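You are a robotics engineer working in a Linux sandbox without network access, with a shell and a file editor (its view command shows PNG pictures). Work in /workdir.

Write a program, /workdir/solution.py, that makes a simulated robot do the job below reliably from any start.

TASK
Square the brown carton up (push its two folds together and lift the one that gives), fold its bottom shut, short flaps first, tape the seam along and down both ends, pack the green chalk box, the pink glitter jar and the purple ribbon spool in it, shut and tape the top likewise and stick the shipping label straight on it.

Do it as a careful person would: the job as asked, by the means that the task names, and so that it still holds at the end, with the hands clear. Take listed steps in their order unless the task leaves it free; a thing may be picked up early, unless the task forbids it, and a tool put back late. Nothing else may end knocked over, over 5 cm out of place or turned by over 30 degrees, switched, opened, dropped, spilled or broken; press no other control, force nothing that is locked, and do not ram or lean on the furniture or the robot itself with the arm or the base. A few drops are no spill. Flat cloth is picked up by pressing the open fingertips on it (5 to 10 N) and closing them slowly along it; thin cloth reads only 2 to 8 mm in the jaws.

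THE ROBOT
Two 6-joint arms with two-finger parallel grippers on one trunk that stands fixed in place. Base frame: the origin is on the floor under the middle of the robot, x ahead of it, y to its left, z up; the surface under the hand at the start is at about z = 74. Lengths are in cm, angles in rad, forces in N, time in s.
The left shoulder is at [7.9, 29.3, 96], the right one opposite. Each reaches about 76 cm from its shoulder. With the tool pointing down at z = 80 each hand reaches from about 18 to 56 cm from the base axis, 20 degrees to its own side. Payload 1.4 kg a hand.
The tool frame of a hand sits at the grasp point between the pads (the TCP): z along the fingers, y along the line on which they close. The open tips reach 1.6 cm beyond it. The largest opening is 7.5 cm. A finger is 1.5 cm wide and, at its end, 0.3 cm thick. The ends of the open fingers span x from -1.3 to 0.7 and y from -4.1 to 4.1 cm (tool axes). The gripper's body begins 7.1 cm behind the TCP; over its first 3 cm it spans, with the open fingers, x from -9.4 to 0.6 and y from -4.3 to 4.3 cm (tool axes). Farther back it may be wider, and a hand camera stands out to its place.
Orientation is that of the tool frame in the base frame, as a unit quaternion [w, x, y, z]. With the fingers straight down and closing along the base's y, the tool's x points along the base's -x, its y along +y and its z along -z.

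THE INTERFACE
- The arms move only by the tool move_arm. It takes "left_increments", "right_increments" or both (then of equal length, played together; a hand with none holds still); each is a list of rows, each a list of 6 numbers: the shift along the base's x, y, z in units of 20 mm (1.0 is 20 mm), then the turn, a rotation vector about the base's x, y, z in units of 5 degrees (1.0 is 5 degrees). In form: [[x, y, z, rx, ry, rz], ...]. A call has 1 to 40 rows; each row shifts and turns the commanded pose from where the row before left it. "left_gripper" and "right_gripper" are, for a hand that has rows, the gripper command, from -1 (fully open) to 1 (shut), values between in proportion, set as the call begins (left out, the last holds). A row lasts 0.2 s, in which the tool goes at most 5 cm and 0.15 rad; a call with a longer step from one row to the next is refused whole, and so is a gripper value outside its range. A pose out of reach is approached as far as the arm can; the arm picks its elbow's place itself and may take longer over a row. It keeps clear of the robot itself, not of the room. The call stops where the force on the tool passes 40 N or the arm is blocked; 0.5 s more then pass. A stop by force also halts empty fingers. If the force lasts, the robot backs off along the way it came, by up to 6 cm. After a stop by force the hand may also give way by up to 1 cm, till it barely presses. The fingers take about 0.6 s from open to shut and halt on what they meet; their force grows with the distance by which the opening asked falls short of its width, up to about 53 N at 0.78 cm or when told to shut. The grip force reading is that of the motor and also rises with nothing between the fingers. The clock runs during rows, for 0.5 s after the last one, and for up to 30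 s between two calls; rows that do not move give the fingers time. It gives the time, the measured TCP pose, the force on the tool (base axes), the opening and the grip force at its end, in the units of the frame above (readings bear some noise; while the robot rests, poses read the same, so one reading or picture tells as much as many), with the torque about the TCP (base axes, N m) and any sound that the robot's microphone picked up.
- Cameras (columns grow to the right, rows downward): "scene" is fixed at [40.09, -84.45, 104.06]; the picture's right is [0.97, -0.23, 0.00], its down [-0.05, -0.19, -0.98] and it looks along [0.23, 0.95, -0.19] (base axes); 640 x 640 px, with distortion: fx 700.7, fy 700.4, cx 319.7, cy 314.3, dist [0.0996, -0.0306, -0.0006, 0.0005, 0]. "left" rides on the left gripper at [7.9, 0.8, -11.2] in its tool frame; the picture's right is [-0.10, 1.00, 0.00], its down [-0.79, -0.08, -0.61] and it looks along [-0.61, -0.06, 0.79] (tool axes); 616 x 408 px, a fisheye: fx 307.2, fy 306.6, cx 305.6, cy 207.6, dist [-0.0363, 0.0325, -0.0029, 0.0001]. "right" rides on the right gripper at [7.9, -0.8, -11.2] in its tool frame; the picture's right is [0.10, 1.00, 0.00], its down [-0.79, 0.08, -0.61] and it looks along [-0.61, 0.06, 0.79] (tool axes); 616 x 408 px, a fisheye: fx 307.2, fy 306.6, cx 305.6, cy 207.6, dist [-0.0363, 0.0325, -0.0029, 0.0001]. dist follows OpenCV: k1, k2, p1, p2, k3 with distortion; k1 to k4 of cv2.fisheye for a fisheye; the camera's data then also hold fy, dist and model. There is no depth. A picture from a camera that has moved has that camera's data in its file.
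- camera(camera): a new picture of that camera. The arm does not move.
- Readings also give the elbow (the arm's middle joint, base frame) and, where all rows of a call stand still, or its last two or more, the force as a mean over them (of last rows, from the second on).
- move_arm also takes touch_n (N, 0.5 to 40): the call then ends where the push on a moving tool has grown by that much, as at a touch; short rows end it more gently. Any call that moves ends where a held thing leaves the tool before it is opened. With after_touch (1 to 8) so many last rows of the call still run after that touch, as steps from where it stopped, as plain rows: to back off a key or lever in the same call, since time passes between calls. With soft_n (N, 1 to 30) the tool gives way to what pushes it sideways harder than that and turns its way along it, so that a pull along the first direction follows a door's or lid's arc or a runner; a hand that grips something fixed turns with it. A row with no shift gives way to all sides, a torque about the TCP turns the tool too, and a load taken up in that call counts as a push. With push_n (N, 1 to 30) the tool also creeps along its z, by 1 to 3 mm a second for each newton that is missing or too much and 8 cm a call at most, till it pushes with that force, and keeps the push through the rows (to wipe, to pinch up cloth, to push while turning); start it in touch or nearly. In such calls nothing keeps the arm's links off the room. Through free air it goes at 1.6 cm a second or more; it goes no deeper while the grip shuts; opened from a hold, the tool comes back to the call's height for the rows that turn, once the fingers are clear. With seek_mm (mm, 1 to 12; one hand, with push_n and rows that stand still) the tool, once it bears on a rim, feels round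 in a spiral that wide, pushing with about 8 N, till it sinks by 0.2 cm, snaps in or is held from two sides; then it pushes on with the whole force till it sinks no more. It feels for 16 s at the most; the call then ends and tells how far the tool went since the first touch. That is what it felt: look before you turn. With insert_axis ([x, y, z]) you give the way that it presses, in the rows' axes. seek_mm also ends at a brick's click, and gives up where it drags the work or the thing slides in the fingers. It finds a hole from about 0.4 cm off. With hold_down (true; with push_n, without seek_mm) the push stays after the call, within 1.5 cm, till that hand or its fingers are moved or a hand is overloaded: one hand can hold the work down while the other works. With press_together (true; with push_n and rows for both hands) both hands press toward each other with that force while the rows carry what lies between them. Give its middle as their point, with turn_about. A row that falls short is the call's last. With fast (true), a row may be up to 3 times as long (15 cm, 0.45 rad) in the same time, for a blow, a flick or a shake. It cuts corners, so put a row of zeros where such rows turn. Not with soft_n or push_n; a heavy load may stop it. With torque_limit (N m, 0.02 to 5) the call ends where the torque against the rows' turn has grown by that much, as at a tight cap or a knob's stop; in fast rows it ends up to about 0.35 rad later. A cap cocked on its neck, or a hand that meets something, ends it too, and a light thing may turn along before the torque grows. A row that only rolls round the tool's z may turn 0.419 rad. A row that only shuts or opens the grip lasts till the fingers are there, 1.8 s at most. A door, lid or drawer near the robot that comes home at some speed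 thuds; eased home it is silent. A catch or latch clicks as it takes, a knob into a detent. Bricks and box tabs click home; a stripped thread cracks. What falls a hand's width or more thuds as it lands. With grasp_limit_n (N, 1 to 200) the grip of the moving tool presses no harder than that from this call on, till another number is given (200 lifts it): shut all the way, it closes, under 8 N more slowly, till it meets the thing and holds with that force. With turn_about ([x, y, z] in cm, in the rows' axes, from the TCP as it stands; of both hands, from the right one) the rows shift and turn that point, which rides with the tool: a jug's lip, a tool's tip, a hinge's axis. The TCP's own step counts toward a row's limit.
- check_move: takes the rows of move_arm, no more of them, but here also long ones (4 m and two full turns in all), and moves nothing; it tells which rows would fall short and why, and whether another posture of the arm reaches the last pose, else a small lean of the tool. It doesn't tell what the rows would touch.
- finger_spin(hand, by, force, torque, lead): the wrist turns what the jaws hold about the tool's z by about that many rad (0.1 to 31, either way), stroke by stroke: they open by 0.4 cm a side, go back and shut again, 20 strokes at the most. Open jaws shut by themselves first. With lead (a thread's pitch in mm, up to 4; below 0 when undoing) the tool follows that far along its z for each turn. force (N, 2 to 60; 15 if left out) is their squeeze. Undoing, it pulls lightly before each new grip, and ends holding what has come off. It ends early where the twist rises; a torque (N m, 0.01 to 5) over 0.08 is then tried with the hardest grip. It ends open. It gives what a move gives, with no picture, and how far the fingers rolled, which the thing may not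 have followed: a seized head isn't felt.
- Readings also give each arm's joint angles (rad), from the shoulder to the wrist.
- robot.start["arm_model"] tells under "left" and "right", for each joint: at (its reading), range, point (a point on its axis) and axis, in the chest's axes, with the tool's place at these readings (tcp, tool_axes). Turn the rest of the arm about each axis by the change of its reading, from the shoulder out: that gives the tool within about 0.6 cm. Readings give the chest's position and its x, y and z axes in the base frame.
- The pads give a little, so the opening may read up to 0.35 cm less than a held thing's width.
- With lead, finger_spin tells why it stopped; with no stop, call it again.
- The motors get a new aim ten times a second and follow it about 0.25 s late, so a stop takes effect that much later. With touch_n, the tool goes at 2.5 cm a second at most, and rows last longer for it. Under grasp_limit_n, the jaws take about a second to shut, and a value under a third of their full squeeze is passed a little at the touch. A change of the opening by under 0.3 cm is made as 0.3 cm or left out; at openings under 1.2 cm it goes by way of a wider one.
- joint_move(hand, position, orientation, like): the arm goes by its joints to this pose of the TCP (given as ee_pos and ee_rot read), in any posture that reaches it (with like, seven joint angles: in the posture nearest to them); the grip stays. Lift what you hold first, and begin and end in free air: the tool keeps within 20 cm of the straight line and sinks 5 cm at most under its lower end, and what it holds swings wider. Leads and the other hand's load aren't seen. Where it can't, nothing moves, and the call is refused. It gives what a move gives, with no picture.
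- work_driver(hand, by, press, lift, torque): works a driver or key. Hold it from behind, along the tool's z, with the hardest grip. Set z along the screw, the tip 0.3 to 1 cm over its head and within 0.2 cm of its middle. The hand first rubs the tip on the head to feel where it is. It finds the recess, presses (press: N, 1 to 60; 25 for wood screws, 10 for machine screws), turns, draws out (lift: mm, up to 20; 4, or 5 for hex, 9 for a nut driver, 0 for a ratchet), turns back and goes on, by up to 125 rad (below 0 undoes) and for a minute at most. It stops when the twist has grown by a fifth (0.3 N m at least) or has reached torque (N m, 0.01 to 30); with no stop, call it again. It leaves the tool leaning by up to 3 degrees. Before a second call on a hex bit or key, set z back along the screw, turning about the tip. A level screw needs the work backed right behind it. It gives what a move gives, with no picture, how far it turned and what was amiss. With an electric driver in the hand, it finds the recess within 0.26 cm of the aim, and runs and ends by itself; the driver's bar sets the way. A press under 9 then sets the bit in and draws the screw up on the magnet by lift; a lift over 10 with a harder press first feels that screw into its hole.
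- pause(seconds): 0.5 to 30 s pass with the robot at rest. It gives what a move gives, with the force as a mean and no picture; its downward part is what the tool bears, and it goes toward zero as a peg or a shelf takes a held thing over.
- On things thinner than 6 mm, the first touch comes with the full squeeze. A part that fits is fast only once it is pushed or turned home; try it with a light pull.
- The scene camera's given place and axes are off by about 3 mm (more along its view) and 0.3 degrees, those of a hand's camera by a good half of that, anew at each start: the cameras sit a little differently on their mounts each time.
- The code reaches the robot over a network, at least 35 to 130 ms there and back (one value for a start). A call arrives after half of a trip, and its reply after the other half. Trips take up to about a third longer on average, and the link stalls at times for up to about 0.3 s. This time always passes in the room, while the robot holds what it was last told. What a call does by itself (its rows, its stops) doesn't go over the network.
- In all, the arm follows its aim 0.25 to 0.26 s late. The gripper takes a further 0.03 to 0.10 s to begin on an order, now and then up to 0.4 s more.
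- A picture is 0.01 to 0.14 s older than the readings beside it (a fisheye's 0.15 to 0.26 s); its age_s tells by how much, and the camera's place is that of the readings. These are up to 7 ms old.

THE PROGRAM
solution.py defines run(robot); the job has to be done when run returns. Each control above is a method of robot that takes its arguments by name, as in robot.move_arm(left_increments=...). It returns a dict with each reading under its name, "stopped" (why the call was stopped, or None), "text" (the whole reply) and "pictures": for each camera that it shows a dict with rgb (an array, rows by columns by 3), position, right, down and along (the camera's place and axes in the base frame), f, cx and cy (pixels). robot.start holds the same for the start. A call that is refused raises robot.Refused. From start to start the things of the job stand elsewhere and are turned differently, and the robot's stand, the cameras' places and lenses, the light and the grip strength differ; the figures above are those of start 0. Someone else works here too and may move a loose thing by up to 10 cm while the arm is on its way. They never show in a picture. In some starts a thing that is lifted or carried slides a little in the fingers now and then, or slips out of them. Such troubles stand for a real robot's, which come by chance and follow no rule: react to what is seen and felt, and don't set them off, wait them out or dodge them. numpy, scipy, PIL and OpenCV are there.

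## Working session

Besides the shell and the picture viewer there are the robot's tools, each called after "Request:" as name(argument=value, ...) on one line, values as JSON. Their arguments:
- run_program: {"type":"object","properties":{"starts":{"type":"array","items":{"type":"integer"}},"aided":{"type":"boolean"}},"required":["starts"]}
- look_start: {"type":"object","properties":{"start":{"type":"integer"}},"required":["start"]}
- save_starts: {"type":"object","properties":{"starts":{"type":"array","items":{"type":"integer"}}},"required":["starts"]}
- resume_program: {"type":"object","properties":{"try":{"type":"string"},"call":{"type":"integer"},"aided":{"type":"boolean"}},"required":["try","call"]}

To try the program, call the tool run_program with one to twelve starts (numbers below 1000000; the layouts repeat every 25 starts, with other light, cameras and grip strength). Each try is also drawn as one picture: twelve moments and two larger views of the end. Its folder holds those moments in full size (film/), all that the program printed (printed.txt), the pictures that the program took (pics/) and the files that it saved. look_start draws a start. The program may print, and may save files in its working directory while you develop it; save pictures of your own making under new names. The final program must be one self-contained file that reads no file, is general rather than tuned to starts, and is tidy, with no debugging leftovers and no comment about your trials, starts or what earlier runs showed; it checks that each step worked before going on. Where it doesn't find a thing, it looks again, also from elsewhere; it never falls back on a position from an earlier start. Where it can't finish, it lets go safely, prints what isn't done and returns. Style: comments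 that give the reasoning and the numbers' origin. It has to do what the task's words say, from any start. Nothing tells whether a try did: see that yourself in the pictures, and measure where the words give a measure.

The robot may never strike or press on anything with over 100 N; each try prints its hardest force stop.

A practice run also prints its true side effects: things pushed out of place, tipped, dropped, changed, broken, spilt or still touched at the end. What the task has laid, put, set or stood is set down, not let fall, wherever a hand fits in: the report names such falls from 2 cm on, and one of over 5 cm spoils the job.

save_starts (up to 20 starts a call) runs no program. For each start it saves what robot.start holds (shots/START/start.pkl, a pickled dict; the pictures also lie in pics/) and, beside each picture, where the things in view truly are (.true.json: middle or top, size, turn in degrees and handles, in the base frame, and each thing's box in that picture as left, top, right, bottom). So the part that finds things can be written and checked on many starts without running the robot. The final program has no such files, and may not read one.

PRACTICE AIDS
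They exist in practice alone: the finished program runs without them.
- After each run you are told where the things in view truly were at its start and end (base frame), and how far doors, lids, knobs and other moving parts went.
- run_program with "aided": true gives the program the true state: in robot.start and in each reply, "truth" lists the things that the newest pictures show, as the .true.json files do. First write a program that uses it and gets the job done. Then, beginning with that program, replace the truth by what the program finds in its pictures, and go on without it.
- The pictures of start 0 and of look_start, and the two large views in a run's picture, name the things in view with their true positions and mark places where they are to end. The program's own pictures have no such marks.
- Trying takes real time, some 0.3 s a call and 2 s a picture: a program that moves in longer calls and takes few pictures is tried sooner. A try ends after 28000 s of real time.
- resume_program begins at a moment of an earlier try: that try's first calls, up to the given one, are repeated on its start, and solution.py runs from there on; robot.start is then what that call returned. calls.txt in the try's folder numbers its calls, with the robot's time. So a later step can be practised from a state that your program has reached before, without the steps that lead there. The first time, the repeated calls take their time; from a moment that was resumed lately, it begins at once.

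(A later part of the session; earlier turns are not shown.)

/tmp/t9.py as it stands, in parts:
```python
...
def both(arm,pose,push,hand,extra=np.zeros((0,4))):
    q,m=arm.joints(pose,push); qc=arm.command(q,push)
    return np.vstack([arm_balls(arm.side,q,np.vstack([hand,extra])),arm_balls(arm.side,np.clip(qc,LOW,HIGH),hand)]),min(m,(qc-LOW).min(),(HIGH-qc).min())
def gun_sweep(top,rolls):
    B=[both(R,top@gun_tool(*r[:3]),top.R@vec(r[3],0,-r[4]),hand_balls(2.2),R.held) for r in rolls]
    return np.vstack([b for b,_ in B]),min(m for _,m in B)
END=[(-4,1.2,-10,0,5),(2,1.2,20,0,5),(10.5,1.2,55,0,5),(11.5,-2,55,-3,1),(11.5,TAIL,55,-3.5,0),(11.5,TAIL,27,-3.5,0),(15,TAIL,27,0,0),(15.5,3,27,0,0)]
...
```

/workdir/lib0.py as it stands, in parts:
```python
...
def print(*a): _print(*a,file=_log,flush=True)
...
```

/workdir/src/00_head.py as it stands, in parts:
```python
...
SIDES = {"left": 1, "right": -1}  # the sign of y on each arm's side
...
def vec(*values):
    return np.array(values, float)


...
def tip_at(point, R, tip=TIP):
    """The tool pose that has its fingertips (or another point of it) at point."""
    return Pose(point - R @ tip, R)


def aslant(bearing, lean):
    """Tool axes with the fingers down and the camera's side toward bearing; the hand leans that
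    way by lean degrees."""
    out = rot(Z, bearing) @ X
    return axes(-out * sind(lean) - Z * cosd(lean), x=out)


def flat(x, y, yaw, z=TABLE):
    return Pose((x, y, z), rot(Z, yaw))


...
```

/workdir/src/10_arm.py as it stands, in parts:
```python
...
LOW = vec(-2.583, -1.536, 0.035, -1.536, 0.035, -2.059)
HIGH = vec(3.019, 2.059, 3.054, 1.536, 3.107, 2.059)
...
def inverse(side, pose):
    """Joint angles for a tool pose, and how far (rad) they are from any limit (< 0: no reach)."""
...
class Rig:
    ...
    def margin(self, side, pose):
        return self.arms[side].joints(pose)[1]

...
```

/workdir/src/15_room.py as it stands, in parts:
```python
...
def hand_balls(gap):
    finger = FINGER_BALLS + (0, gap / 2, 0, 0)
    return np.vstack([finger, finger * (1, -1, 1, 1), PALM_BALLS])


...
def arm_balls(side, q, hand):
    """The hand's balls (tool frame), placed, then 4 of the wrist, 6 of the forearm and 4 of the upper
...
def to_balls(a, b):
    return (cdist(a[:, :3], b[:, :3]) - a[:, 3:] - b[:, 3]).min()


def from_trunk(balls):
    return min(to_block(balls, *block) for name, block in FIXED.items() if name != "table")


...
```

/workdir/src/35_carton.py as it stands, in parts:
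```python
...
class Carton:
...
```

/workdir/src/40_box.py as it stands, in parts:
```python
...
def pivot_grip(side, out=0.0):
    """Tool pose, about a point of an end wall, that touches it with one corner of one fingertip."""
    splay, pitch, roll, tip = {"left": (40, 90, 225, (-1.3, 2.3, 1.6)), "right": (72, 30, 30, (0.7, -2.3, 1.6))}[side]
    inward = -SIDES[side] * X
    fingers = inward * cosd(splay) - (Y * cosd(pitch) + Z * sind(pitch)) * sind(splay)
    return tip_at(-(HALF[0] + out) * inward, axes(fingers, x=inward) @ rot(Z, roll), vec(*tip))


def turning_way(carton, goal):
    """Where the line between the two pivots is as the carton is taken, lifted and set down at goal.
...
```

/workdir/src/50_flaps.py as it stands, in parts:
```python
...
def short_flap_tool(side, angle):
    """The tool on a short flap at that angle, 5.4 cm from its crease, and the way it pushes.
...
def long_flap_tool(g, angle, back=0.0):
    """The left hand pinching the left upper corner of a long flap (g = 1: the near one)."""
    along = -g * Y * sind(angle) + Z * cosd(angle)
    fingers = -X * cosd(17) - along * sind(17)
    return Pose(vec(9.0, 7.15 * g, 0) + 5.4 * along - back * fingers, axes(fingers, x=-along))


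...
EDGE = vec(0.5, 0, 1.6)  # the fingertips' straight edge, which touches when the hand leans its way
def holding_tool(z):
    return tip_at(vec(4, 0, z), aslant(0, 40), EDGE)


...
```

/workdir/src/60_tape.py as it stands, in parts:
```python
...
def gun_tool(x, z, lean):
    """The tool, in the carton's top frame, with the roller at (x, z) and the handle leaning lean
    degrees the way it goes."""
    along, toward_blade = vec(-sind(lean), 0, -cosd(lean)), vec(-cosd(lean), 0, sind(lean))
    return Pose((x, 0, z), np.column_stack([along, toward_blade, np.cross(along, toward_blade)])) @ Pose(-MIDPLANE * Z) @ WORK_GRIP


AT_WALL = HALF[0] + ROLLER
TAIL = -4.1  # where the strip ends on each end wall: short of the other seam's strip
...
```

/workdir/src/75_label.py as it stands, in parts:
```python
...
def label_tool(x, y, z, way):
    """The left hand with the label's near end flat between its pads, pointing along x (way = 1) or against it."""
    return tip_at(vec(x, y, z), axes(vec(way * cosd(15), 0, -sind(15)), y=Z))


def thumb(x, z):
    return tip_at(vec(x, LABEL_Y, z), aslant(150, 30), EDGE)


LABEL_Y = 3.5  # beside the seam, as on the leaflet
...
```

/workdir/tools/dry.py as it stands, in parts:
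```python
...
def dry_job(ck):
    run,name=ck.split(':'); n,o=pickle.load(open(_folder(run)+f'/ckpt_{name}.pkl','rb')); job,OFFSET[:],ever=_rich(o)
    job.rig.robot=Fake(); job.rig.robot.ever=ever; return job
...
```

```bash
cd /workdir; sed -n '/===== 5/,/===== 6/p' runs/068_start8/log.txt | cut -c1-170; cat /tmp/t9.py
```

```text
===== 5 tape its bottom
  sees gun [ 58.6 -67.   10. ] 0.72 2
  hover gun [0.2 0.  0.9] 0.71
#214 gun r tip 39.6 -67.2 74.8 lag -0.1 0.0 -0.1 (0 0 0) F (1 -2 2) g 2.18
    gun centre off 0.1 -0.1 0.2 yaw 12.0 tilt 1
  !! margin 217 left -0.03 [0.8 1.1 0.2 1.2 1.6 0.1]
  confirm [-0.2  0.1  0.8] 0.95 0.94
  !! margin 219 left 0.01 [0.8 1.  0.3 1.2 1.6 0.1]
#222 down l tip 45.1 -15.0 93.0 lag -0.2 -0.2 1.2 (-1 -1 0) F (-1 2 12) g 4.47
  #222  box 47.9 -17.3 86.1 yaw 138 z (0 0 -10) wall 87.5 B 92,99,81,83 T 0,-,1,-
    gun centre off -0.7 0.1 0.2 yaw 131.0 tilt 91
#226 -11.5 -4.1 -10.0 0.0 0.0 at -11.4 0.2 -4.0 box -0.0 0.1 -5.3
#227 -11.5 -4.1 -10.0 3.5 0.0 at -11.2 0.1 -4.1 box -0.0 0.1 -5.3
#228 -11.5 -0.9 -10.0 3.5 0.0 at -11.2 0.2 -1.1 box 0.0 0.1 -5.3
#229 -11.5 -0.5 -10.0 3.5 0.0 at -11.1 0.2 -0.7 box 0.0 0.1 -5.3
#230 -11.5 -0.1 -10.0 3.5 0.0 at -10.8 0.1 -0.0 box 0.0 0.1 -5.3
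#231 -11.5 0.3 -10.0 3.5 0.0 at -9.1 0.2 1.0 box 0.0 0.1 -5.3
  SOUND 232 ['snap, rip, rip']
#232 -4.0 1.2 -10.0 0.3 5.0 at -4.0 0.3 1.0 box 0.0 0.1 -5.3
#238 2.0 1.2 20.0 0.3 5.0 at 2.5 0.4 0.9 box 0.0 0.1 -5.3
#239 9.5 1.2 55.0 0.3 5.0 at 9.5 0.4 0.7 box 0.0 0.1 -5.3
#240 10.2 1.2 55.0 0.3 5.0 at 11.4 0.3 -0.9 box 0.0 0.1 -5.3
#241 11.5 -1.0 55.0 -3.5 0.0 at 9.4 1.0 0.4 box 0.0 0.1 -5.3
#242 11.5 -4.1 55.0 -3.5 0.3 at 8.1 0.7 0.4 box 0.0 0.1 -5.3
#243 11.5 -4.1 27.0 -3.5 0.0 at 7.2 -1.1 0.3 box 0.0 0.1 -5.3
#244 11.5 -4.1 27.0 0.0 0.0 at 10.2 -2.4 0.4 box 0.0 0.1 -5.3
#245 14.5 -4.1 27.0 0.0 0.0 at 14.7 -0.1 -3.8 box 0.0 0.1 -5.3
#246 15.5 3.0 27.0 0.0 0.0 at 15.5 0.2 3.0 box 0.0 0.1 -5.3
    gun centre off 0.1 -0.2 0.3 yaw 13.0 tilt 0
  #258 SEE 48.0 -17.3 137.8 S sh 4 (90 10 80 100) q 0.84 | err 0.1 0.1 0.0 -0 wall 87.6 B 92,99,90,91 T 0,-,1,1
CKPT 6 258 549.2
===== 6 turn it over
exec(open('/workdir/tools/dry.py').read())
job=dry_job('068_start8:5'); rig=job.rig; rig.sounds=''
for a in rig.arms.values(): a.error=np.zeros(15); a.way=np.zeros(6); a.trim=np.zeros(6)
burden(rig,WORK_GRIP); R,L=rig.arms['right'],rig.arms['left']
def both(arm,pose,push,hand,extra=np.zeros((0,4))):
    q,m=arm.joints(pose,push); qc=arm.command(q,push)
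    return np.vstack([arm_balls(arm.side,q,np.vstack([hand,extra])),arm_balls(arm.side,np.clip(qc,LOW,HIGH),hand)]),min(m,(qc-LOW).min(),(HIGH-qc).min())
def gun_sweep(top,rolls):
    B=[both(R,top@gun_tool(*r[:3]),top.R@vec(r[3],0,-r[4]),hand_balls(2.2),R.held) for r in rolls]
    return np.vstack([b for b,_ in B]),min(m for _,m in B)
END=[(-4,1.2,-10,0,5),(2,1.2,20,0,5),(10.5,1.2,55,0,5),(11.5,-2,55,-3,1),(11.5,TAIL,55,-3.5,0),(11.5,TAIL,27,-3.5,0),(15,TAIL,27,0,0),(15.5,3,27,0,0)]
START=[(-15,TAIL,-10,0,0),(-11.5,TAIL,-10,3.5,0),(-11.5,0,-10,3.5,0),(-4,1.2,-10,0,5)]
def best(top,S,opts,gap,push):
    out=[]
    for key,pose in opts:
        B,m=both(L,top@pose,push,hand_balls(gap))
        if m>0: out.append((min(to_balls(B,S),20*m,2*to_block(B[:10],top+-5*Z,vec(11,8,5)) +99),key,to_balls(B,S),m))
    return max(out,default=(-9,None,0,0))
BR=[((x,b,l),tip_at(vec(x,-5.6,0),aslant(b,l),EDGE)) for x in (-2,2,6) for b in (-90,-70,-50,-30,-10) for l in (30,45,60,68)]
if __name__=='__main__':
  for h in (130,137,144,151):
    for y in (-8,-12,-16,-20):
        row=''
        for x in (43,47,51):
            res=[]
            for z in (17.4,10.55):
                top=flat(x,y,h)+z*Z; S,m=gun_sweep(top,END+START[:0]); m=min(m,gun_sweep(top,START)[1]); res.append((best(top,S,BR,0,-10*Z),m))
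            b=min(r[0][0] for r in res); row+=f' | x{x} {b:4.1f} {res[0][0][1]} {res[1][0][1]} mR {min(r[1] for r in res):.2f} all {judge(rig,*work_needs(flat(x,y,h)))[0]:.1f}'.replace(', ',',')
        print(h,y,row)
```

```bash
cd /workdir; cat src/20_view.py; cat tools/dev.py | head -60
```

```text
# ---------------------------------------------------------------- pictures

# Colours as (log R/G, log B/G) against the grey table, which takes out the light and the
# camera's cast, and the angle (degrees) by which a pixel's hue may differ. Read off pictures.
TINTS = {"card": (0.21, -0.31, 12), "floor": (0.11, -0.38, 25), "orange": (0.42, -0.8, 12), "blue": (-0.47, 0.42, 20),
         "green": (-0.6, -0.27, 20), "purple": (0.25, 0.48, 20), "pink": (0.14, 0.05, 28), "slate": (-0.08, 0.12, 35)}


class View:
    """A picture and its camera: projection both ways, and where each colour is."""

    def __init__(self, picture, arm=None, reading=None):
        self.rgb = np.asarray(picture["rgb"])[..., :3]
        self.focal = vec(picture["f"], picture.get("fy", picture["f"]))
        self.centre = vec(picture["cx"], picture["cy"])
        self.dist = np.array(picture.get("dist", np.zeros(5)), float)
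        self.fisheye = picture.get("model") == "fisheye"
        self.pose = Pose(picture["position"], np.column_stack([picture[k] for k in ("right", "down", "along")]))
        self.arm = arm
        if arm is not None:
            self.mount = reading.inv() @ self.pose
            self.q, self.flex = arm.read, arm.flex(arm.read, arm.push)
            self.pose = self.placed(arm.error)
        self.hidden = np.zeros(self.rgb.shape[:2], np.uint8)
        self.tints = {}

    def placed(self, error):
        return self.arm.true_pose(self.q, self.flex, error) @ self.mount

    def project(self, points, pose=None):
        pose = pose or self.pose
        local, k = (np.atleast_2d(points) - pose.p) @ pose.R, self.dist
        if self.fisheye:
            r = np.hypot(local[:, 0], local[:, 1]) + 1e-9
            t = np.minimum(np.arctan2(r, local[:, 2]), 1.6)
            xy = local[:, :2] * (t * np.polyval([k[3], k[2], k[1], k[0], 1], t * t) / r)[:, None]
        else:
            xy = np.clip(local[:, :2] / np.maximum(local[:, 2:], 1e-3), -1.2, 1.2)
            a, b = xy.T
            r2 = a * a + b * b
            xy = xy * np.polyval([k[4], k[1], k[0], 1], r2)[:, None] + np.column_stack(
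                [2 * k[2] * a * b + k[3] * (r2 + 2 * a * a), k[2] * (r2 + 2 * b * b) + 2 * k[3] * a * b])
        return xy * self.focal + self.centre

    def sample(self, channel, points):
        """A channel's values where points appear; nil outside the picture."""
        return map_coordinates(channel, self.project(points).T[::-1], order=1)

    def hide(self, groups):
        """Marks what the arms cover. groups: lists of balls, each list a convex piece."""
        for balls in groups:
            rays = balls[:, :3] - self.pose.p
            far = np.linalg.norm(rays, axis=1)
            seen = (rays @ self.pose.R[:, 2] > 0.3 * far) & (far > balls[:, 3] + 1)
            if seen.any():
                radii = self.focal[0] * np.tan(np.arcsin(balls[seen, 3] / far[seen]).clip(0, 0.8))
                rims = self.project(balls[seen, :3])[:, None] + radii[:, None, None] * circle(1, 0, 12)[:, :2]
                cv2.fillConvexPoly(self.hidden, cv2.convexHull(rims.reshape(-1, 2).astype(np.int32)), 1)

    def balance(self, last):
        """Measures colours against the table's, or against last where too little of it is in view."""
        rgb = gaussian_filter(self.rgb.astype(np.float32), (0.7, 0.7, 0)) + 3
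        spots = table_grid(vec(35, -60), vec(65, 25), 1.0).reshape(-1, 3)
        seen = np.column_stack([self.sample(rgb[..., k] * (1 - self.hidden), spots) for k in range(3)])
        seen = seen[(seen.min(1) > 60) & (seen.max(1) < (1.35 if last is None else 1.12) * (seen / (1 if last is None else last / last[1])).min(1))]
        self.grey = last
        if len(seen) > 300 or last is None:
            self.grey = np.median(seen[seen[:, 1] > 0.7 * np.percentile(seen[:, 1], 80)], 0) if len(seen) else np.full(3, 140.0)
        rgb /= self.grey
        self.light, self.chroma = rgb[..., 1], np.log(rgb[..., ::2] / rgb[..., 1:2])

    def tint(self, name):
        """For each pixel: 1 where it has that colour, -1 where it has another, 0 where one cannot tell."""
        if name not in self.tints:
            strength = np.linalg.norm(self.chroma, axis=2)
            if name == "white":  # 1.5 times as bright as the table and more; the closing fills in print
                score = 6 * (cv2.morphologyEx(self.light, cv2.MORPH_CLOSE, np.ones((5, 5))) - 1.25 - strength)
            elif name == "table":
                score = np.minimum(25 * (0.09 - strength), 6 * np.minimum(self.light - 0.45, 1.3 - self.light))
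            else:
                *colour, spread = TINTS[name]
                along, across = (self.chroma @ np.array([colour, (-colour[1], colour[0])]).T / np.dot(colour, colour)).transpose(2, 0, 1)
                off = np.degrees(np.abs(np.arctan2(across, along)))
                score = np.minimum(4 * along - (3 if name == "orange" else 2), 3 * (1 - off / spread))
                if name == "slate":
                    score = np.minimum(score, 8 * (0.7 - self.light))
            black = (self.light < 0.5) & (strength < 0.09) | (self.light < 0.1)  # grippers, print, the lens's rim
            self.tints[name] = np.where(black | (self.hidden > 0), 0, np.clip(score, -1, 1)).astype(np.float32)
        return self.tints[name]

    def edges(self, channel, points, outward, along, reach, least):
        """For points on a model's edges: the pixel within reach px where channel drops most
        on the way out, the edge's normal in the picture, and whether the drop is over least."""
        pixels = self.project(points)
        tangent = self.project(points + 0.1 * along) - pixels
        normal = tangent[:, ::-1] * (1, -1) / (np.linalg.norm(tangent, axis=1)[:, None] + 1e-9)
        normal *= np.sign(((self.project(points + 0.1 * outward) - pixels) * normal).sum(1))[:, None]
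        t = np.arange(-reach - 2, reach + 2.01, 0.5)
        track = pixels[:, None] + normal[:, None] * t[None, :, None]
        values = map_coordinates(channel, [track[..., 1], track[..., 0]], order=1, cval=np.nan)
        drop = np.nan_to_num(values[:, :-4] - values[:, 4:])
        i, rows = np.clip(drop.argmax(1), 1, drop.shape[1] - 2), np.arange(len(points))
        a, b, c = drop[rows, i - 1], drop[rows, i], drop[rows, i + 1]
        offset = t[i + 2] + 0.5 * np.clip((a - c) / (2 * (a - 2 * b + c) - 1e-9), -1, 1)
        return pixels + normal * offset[:, None], normal, b > least

    def brown(self):
        """Red less blue: high on card, about nil on the grey table and on the card's dark edges."""
        rgb = self.rgb.astype(np.float32)
        return gaussian_filter(rgb[..., 0] - rgb[..., 2], 0.7)


def sample_edges(segments, spacing=0.7):
    """(start, end, outward) segments as points with their outward and along directions."""
    points, outward, along = [], [], []
    for a, b, out in segments:
        a, b = np.asarray(a, float), np.asarray(b, float)
        for t in np.linspace(0, 1, int(np.linalg.norm(b - a) / spacing) + 2):
            points.append(a + t * (b - a))
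            outward.append(out)
            along.append(unit(b - a))
    return np.array(points), np.array(outward, float), np.array(along)


def table_grid(low, high, step, z=TABLE):
    """Points on a level, as an array by x and y."""
    x, y = np.meshgrid(np.arange(low[0], high[0], step), np.arange(low[1], high[1], step), indexing="ij")
    return np.stack([x, y, np.full_like(x, z)], axis=2)


def circle(radius, z, count=24):
    turn = np.linspace(0, 360, count, endpoint=False)
    return np.column_stack([radius * cosd(turn), radius * sind(turn), np.full(count, z)])
import os,sys,glob,pickle,json
sys.path.insert(0,'/workdir/tools')
_c=os.getcwd(); os.chdir('/tmp')
for _f in sorted(glob.glob('/workdir/src/[0-9]*.py'))+['/workdir/src/dev.py']: exec(compile(open(_f).read(),_f,'exec'))
os.chdir(_c); _log=sys.stdout
import camlib as cl
from mont import mont
def ortho(v, frame, xr, yr, z=0, s=30, step=2):
    xs = np.arange(xr[0], xr[1], 1 / s); ys = np.arange(yr[1], yr[0], -1 / s); gx, gy = np.meshgrid(xs, ys)
    px = v.project(frame(np.column_stack([gx.ravel(), gy.ravel(), np.full(gx.size, z)]))).astype(np.float32).reshape(*gx.shape, 2)
    im = cv2.remap(np.ascontiguousarray(v.rgb), px[..., 0], px[..., 1], cv2.INTER_CUBIC)
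    if step:
        for x in range(int(np.ceil(xr[0] / step)) * step, int(xr[1]) + 1, step):
            c = int((x - xr[0]) * s); cv2.putText(im, str(x), (c + 2, 12), 0, 0.4, (255, 255, 0))
            for y in range(int(np.ceil(yr[0] / step)) * step, int(yr[1]) + 1, step):
                r = int((yr[1] - y) * s); cv2.circle(im, (c, r), 1, (0, 255, 0), -1); cv2.putText(im, str(y), (2, r), 0, 0.4, (255, 255, 0))
    return im
def save(im, name='a'): cv2.imwrite(f'/workdir/view/{name}.png', np.ascontiguousarray(im[..., ::-1]))
def gamma(im, g=0.6): return (255 * (im / 255.0) ** g).astype(np.uint8)
def overlay(patch, parts, size=300):
    k=size/patch.size; im=cv2.resize(cv2.remap(np.ascontiguousarray(patch.view.rgb),patch.source,None,cv2.INTER_CUBIC),(size,size),interpolation=cv2.INTER_CUBIC); im=gamma(im,0.8)
    hid=cv2.resize(cv2.remap(patch.view.hidden,patch.source,None,cv2.INTER_NEAREST),(size,size)); im[hid>0,2]=np.minimum(255,im[hid>0,2].astype(int)+60)
    for pts,c in parts:
        l=(pts-patch.pose.p)@patch.pose.R; px=(l[:,:2]/np.maximum(l[:,2:],2)*patch.focal+patch.size/2+0.5)*k-0.5
        cv2.polylines(im,[cv2.convexHull((16*px).astype(np.int32))],True,(0,255,255) if c else (255,255,0),1,cv2.LINE_AA,4)
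    return im
def grid(ims,cols):
    ims=list(ims)+[ims[0]*0]*(-len(ims)%cols); return np.vstack([np.hstack(ims[i:i+cols]) for i in range(0,len(ims),cols)])
def tint_im(patch,c,size=300):
    t=cv2.resize(patch.tint(c),(size,size)); return np.dstack([(127+127*t).astype(np.uint8)]*3)
class StartRobot:
    def __init__(s,k): s.start=pickle.load(open(f'/workdir/shots/{k}/start.pkl','rb'))
    def camera(s,camera): return s.start
```

```bash
cd /workdir; time python3 /tmp/t9.py; cat tools/exp_of.sh; tools/exp_of.sh 046 | head -60
```

```text
130 -8  | x43  2.2 (6,-50,68) (6,-50,68) mR 0.51 all -10.9 | x47  0.8 (6,-50,68) (6,-50,68) mR 0.50 all -10.1 | x51 -0.2 (6,-50,68) (6,-50,68) mR 0.50 all -9.4
130 -12  | x43  2.6 (6,-50,68) (6,-70,60) mR 0.43 all -9.6 | x47  2.2 (6,-50,68) (6,-50,68) mR 0.42 all 0.1 | x51  1.3 (6,-50,68) (6,-50,68) mR 0.41 all -10.2
130 -16  | x43  2.6 (6,-50,68) (6,-70,68) mR 0.36 all -0.8 | x47  2.1 (6,-50,68) (6,-50,68) mR 0.34 all 0.7 | x51  2.2 (6,-50,68) (6,-50,68) mR 0.33 all -11.3
130 -20  | x43  2.5 (-2,-50,68) (-2,-50,68) mR 0.27 all -0.7 | x47  2.1 (6,-50,68) (6,-50,68) mR 0.27 all -9.3 | x51  2.2 (6,-50,68) (6,-50,68) mR 0.26 all -12.8
137 -8  | x43  3.4 (6,-70,68) (6,-70,68) mR 0.41 all -10.8 | x47  2.5 (6,-50,68) (6,-70,68) mR 0.39 all -9.6 | x51  2.1 (6,-50,68) (6,-50,68) mR 0.38 all -10.2
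137 -12  | x43  3.4 (6,-70,68) (6,-70,68) mR 0.34 all -9.9 | x47  2.5 (6,-70,68) (6,-70,68) mR 0.31 all 0.0 | x51  2.4 (6,-50,68) (-2,-50,68) mR 0.30 all -9.6
137 -16  | x43  3.5 (6,-70,68) (6,-70,68) mR 0.28 all -9.0 | x47  2.5 (-2,-50,68) (6,-70,68) mR 0.24 all 0.2 | x51  2.0 (6,-50,68) (6,-50,68) mR 0.23 all -9.2
137 -20  | x43  3.5 (6,-70,68) (6,-70,68) mR 0.12 all -1.1 | x47  2.5 (6,-50,68) (6,-70,68) mR 0.17 all 0.3 | x51  2.2 (6,-50,68) (6,-50,68) mR 0.17 all -10.7
144 -8  | x43  3.5 (6,-70,68) (6,-70,68) mR 0.31 all -11.3 | x47  3.4 (6,-70,68) (6,-70,68) mR 0.28 all -10.0 | x51  3.4 (6,-70,68) (6,-70,68) mR 0.22 all -11.4
144 -12  | x43  3.4 (6,-70,68) (6,-70,68) mR 0.25 all -10.2 | x47  3.3 (6,-70,68) (6,-70,68) mR 0.22 all -9.2 | x51  3.3 (6,-70,68) (6,-70,68) mR 0.16 all -10.8
144 -16  | x43  3.3 (6,-70,68) (6,-70,68) mR 0.11 all -9.2 | x47  3.3 (6,-70,68) (6,-70,68) mR 0.15 all -0.2 | x51  3.3 (6,-70,68) (6,-70,68) mR 0.06 all -12.2
144 -20  | x43  3.3 (6,-70,68) (6,-70,68) mR -0.03 all -9.4 | x47  3.3 (6,-70,68) (6,-70,68) mR 0.01 all -10.5 | x51  2.6 (6,-50,68) (6,-70,68) mR -0.07 all -14.0
151 -8  | x43  3.5 (6,-70,68) (6,-90,68) mR 0.22 all -11.4 | x47  3.2 (6,-70,68) (6,-70,68) mR 0.19 all -10.3 | x51  3.2 (6,-70,68) (6,-70,68) mR -0.09 all -13.5
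151 -12  | x43  3.6 (6,-90,68) (6,-90,68) mR 0.10 all -10.2 | x47  3.3 (6,-70,68) (6,-90,60) mR 0.14 all -10.7 | x51  3.2 (6,-70,68) (6,-70,68) mR -0.15 all -14.6
151 -16  | x43  3.6 (6,-90,68) (6,-90,68) mR -0.04 all -9.5 | x47  3.2 (6,-70,68) (6,-70,68) mR -0.01 all -12.3 | x51  3.2 (6,-70,68) (6,-70,68) mR -0.25 all -16.0
151 -20  | x43  3.7 (6,-90,68) (6,-90,68) mR -0.17 all -11.3 | x47  3.4 (6,-70,68) (6,-70,68) mR -0.13 all -14.1 | x51  3.4 (6,-70,68) (6,-70,68) mR -0.40 all -17.7
#!/bin/bash
# prints the experiment part of a run
sed -n '/^CKPT=/,$p' /workdir/runs/$1*/solution.py | tail -n +2 | cut -c1-280
def experiment(robot):
    rig,S=restore(robot); r='right'
    b=showbox(rig,'','scene'); L=flat(*b.p[:2],heading(b.R[:,0]),91.38)
    rig.room['carton']=(L+-8.7*Z,vec(HALF[0],HALF[1],8.7))
    home=flat(51.9+0.9,-55.1-0.4,10,76.9)@Pose((14.15,-5.05,0))
    stage=flat(44,-52,60,76.9)@Pose((14.15,-5.05,0))
    take_gun(rig,home,CARRY_GRIP); lay_gun(rig,stage,CARRY_GRIP)
    take_gun(rig,stage,WORK_GRIP)
    travel(rig,r,L@upright_gun(-15,-5.5,-10)@WORK_GRIP,rest=2,speed=2.2); st(rig,'beside'); shot(rig,'scene'); note(rig.robot.truth.get('blue tape gun')); shot(rig,r)
    checkpoint('gun',rig,L=L,home=home,stage=stage)
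    tape_seam(rig,L,WORK_GRIP)
    rig.play({"left": [rig.aim("left")] * 2}, pushes={"left": NO_PUSH}); rig.shift('left',5*Z); showbox(rig)
    lay_gun(rig,stage,WORK_GRIP)
    checkpoint('taped',rig,L=L,home=home,stage=stage)
    shot(rig,'scene')
    travel(rig,'left',vantage(rig,'left',L(vec(6,0,-2)),L.R@vec(-1,0,-0.8),26),gap=7.5,rest=2); shot(rig,'left','L')
    travel(rig,'left',PARK['left'])
    travel(rig,'right',vantage(rig,'right',L(vec(-7,0,-2)),L.R@vec(0.8,-0.6,-0.7),24),gap=7.5,rest=2); shot(rig,'right','R')
real	0m16.668s
user	0m15.546s
sys	0m0.315s
```

```bash
cd /workdir; cat > /tmp/t10.py <<'E'
exec(open('/workdir/tools/dry.py').read())
job=dry_job('068_start8:5'); rig=job.rig; rig.sounds=''
for a in rig.arms.values(): a.error=np.zeros(15); a.way=np.zeros(6); a.trim=np.zeros(6)
B6=tip_at(vec(6,-5.6,0),aslant(-60,68),EDGE)
def groups(place):
    c=Carton(place); G={}
    for c.lying,c.sealed in ((False,False),(True,True)):
        for s in SIDES: G.setdefault('piv'+s[0],[]).extend((s,p@pivot_grip(s,o)) for p in turning_way(c,place)[::3] for o in (0,3))
    for c.lying,c.sealed in ((False,False),(False,True)):
        lid=c.lid(); u='U' if c.sealed else 'D'
        for s in SIDES: G['sh'+s[0]+u]=[(s,lid@short_flap_tool(s,a)[0]) for a in (0,150)]
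        for g in (1,-1): G['lg'+'nf'[g<0]+u]=[('left',lid@long_flap_tool(g,a)) for a in (0,76)]
        G['br'+u]=[('left',lid@B6)]; G['hold'+u]=[('left',lid@holding_tool(0))]
        G['gun'+u]=[('right',lid@gun_tool(*at)) for at in ((-15,TAIL,-10),(-AT_WALL,1,-10),(AT_WALL,TAIL,55),(15,3,27))]
    G['lab']=[('left',lid@label_tool(x,LABEL_Y,1,-1)) for x in (3,8)]; G['thumb']=[('right',lid@thumb(3.5,0))]
    return G
if __name__=='__main__':
  for h in (133,140):
    for y in (-9,-13,-17,-21):
        for x in (43,46,49,52):
            out=''
            for n,T in groups(flat(x,y,h)).items():
                m,s,p=min(((rig.margin(s,p),s,p) for s,p in T),key=lambda o:o[0]); q=inverse(s,p)[0]; j=np.argmin(np.minimum(q-LOW,HIGH-q)); j='R' if min((q-LOW).min(),(HIGH-q).min())>m+0.03 else j+1
                t=min(from_trunk(arm_balls(s,inverse(s,p)[0],hand_balls(4))[:-4]) for s,p in T)
                if m<0.1: out+=f' {n}:{100*m:.0f}j{j}'
                if t<1.5: out+=f' {n}:T{t:.1f}'
            print(h,x,y,out)
E
python3 /tmp/t10.py
```

```text
133 43 -9  lgfD:T1.1 shlU:4j4 lgnU:-12j4 lgfU:-13j4 lgfU:T-1.8 lab:T-2.5
133 46 -9  shlU:10j4 lgnU:-3j4 lgfU:-8j4 lgfU:T0.7 lab:T-0.5
133 49 -9  lgnU:6j4 lgfU:-2j4
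133 52 -9  shrD:-12jR brD:-9jR lgfU:5j4 brU:4jR
133 43 -13  lgfD:T1.3 lgnU:-4j4 lgfU:-1j4 lgfU:T-1.5 lab:T-2.2
133 46 -13  lgnU:4j4 lgfU:4j4 lgfU:T1.1 lab:T-0.2
133 49 -13  lgfU:9j4
133 52 -13  shrD:-6jR brD:-10jR brU:3jR
133 43 -17  lgnU:4j4 lgfU:T-1.1 lab:T-2.0
133 46 -17  lgfU:T1.4 lab:T0.2
133 49 -17 
133 52 -17  shlD:-2jR shrD:-4jR brD:-15jR brU:-2jR
133 43 -21  lgfU:T-0.9 lab:T-1.8
133 46 -21  shlD:6jR lab:T0.4
133 49 -21  shlD:-11jR brD:5jR holdD:4jR shlU:4jR
133 52 -21  pivr:-3jR shlD:-30jR shrD:-4j4 brD:-24jR holdD:-15jR shlU:-15jR brU:-11jR holdU:4jR
140 43 -9  pivl:T0.8 lgfD:T0.7 shlU:6j4 shlU:T1.2 lgnU:-18j4 lgfU:-6j4 lgfU:T-2.7 lab:T-2.8
140 46 -9  lgnU:-9j4 lgfU:-1j4 lgfU:T-0.2 lab:T-1.3
140 49 -9  shrD:2jR lgnU:0j4 lgfU:4j4 lab:T1.0
140 52 -9  pivr:6jR shrD:-24jR shrU:5jR lgnU:9j4 lgfU:9j4
140 43 -13  pivl:T0.8 lgfD:T0.9 shlU:T1.4 lgnU:-9j4 lgfU:7j4 lgfU:T-2.4 lab:T-2.7
140 46 -13  lgnU:-1j4 lgfU:T0.1 lab:T-1.0
140 49 -13  shrD:8jR lgnU:7j4 lab:T1.3
140 52 -13  pivr:-7jR shrD:-18jR
140 43 -17  pivl:T0.8 lgfD:T1.1 lgnU:1j4 lgfU:T-2.1 lab:T-2.5
140 46 -17  lgnU:8j4 lgfU:T0.4 lab:T-0.7
140 49 -17  pivr:5jR
140 52 -17  pivr:-23jR shlD:-3jR shrD:-16jR
140 43 -21  pivl:T0.8 lgfD:T1.2 gunD:T-0.3 lgfU:T-1.9 gunU:2j3 gunU:T-2.1 lab:T-2.4
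140 46 -21  pivr:10jR shlD:3jR gunD:T-0.1 lgfU:T0.7 gunU:5j3 gunU:T-1.8 lab:T-0.5
140 49 -21  pivr:-16jR shlD:-14jR holdD:1jR gunD:T0.1 shlU:2jR gunU:9j3 gunU:T-1.3
140 52 -21  pivr:-42jR shlD:-32jR shrD:-16jR holdD:-17jR gunD:-1jR gunD:T0.5 shlU:-17jR holdU:3jR gunU:T-0.8
```

```bash
cd /workdir; cat > /tmp/t11.py <<'E'
src=open('/tmp/t9.py').read().split("if __name__")[0]; exec(src)
for h in (130,134,138,142):
    for z,xs in ((17.4,(45,48)),(10.55,(48,51))):
        row=''
        for x in xs:
            for y in (-11,-17):
                top=flat(x,y,h)+z*Z; S,m=gun_sweep(top,END)
                row+=' |'
                for xb,b in ((6,-50),(6,-60),(6,-70),(4,-60),(0,-60)):
                    B,m=both(L,top@tip_at(vec(xb,-5.6,0),aslant(b,68),EDGE),-10*Z,hand_balls(0)); row+=' %4.1f'%to_balls(B,S)+'! '[int(m>0.03)]
        print(h,z,row)
E
python3 /tmp/t11.py
```

```text
130 17.4  |  2.5   2.4   2.8!  1.9   2.0! |  2.6   3.3   2.1!  2.3   1.3! |  1.9   1.5   0.2!  2.3!  0.7! |  2.6   3.3  -0.3!  2.6!  1.2!
130 10.55  |  2.2   1.9   1.2!  1.3   0.6! |  2.1   3.0   0.6!  2.3!  0.8! |  1.5   0.9! -1.2!  0.4! -0.4! |  2.2   2.2! -0.8!  1.9!  1.2!
134 17.4  |  2.5   3.3   3.5!  2.3   2.2  |  2.4   3.2   3.6   2.3   2.2  |  2.5   3.3   2.4!  2.3   1.7! |  2.4   3.3   2.0!  2.4   1.2!
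134 10.55  |  2.1   3.0   3.4!  2.2   2.2  |  2.0   2.8   2.9!  2.3   1.7! |  2.1   2.9   0.8!  2.2   0.8! |  2.0   2.9   0.5!  2.3!  1.1!
138 17.4  |  2.4   3.3   3.5   2.3   2.2  |  2.4   3.1   3.6   2.4   2.2  |  2.4   3.2   3.6   2.3   2.2  |  2.4   3.1   3.6   2.4   2.2!
138 10.55  |  2.0   2.8   3.5   2.2   2.2  |  2.0   2.7   3.4   2.3   2.2  |  2.0   2.8   3.1!  2.3   2.2! |  2.0   2.7   2.8!  2.3   1.4!
142 17.4  |  2.3   3.1   3.6   2.3   2.2  |  2.5   3.0   3.6   2.4   2.2  |  2.3   3.1   3.6   2.3   2.2  |  2.5   3.0   3.6   2.4   2.2 
142 10.55  |  1.9   2.7   3.4   2.3   2.2  |  2.1   2.6   3.3   2.3   2.2  |  1.9   2.6   3.4   2.3   2.2  |  2.2   2.6   3.4   2.4   2.2 
```

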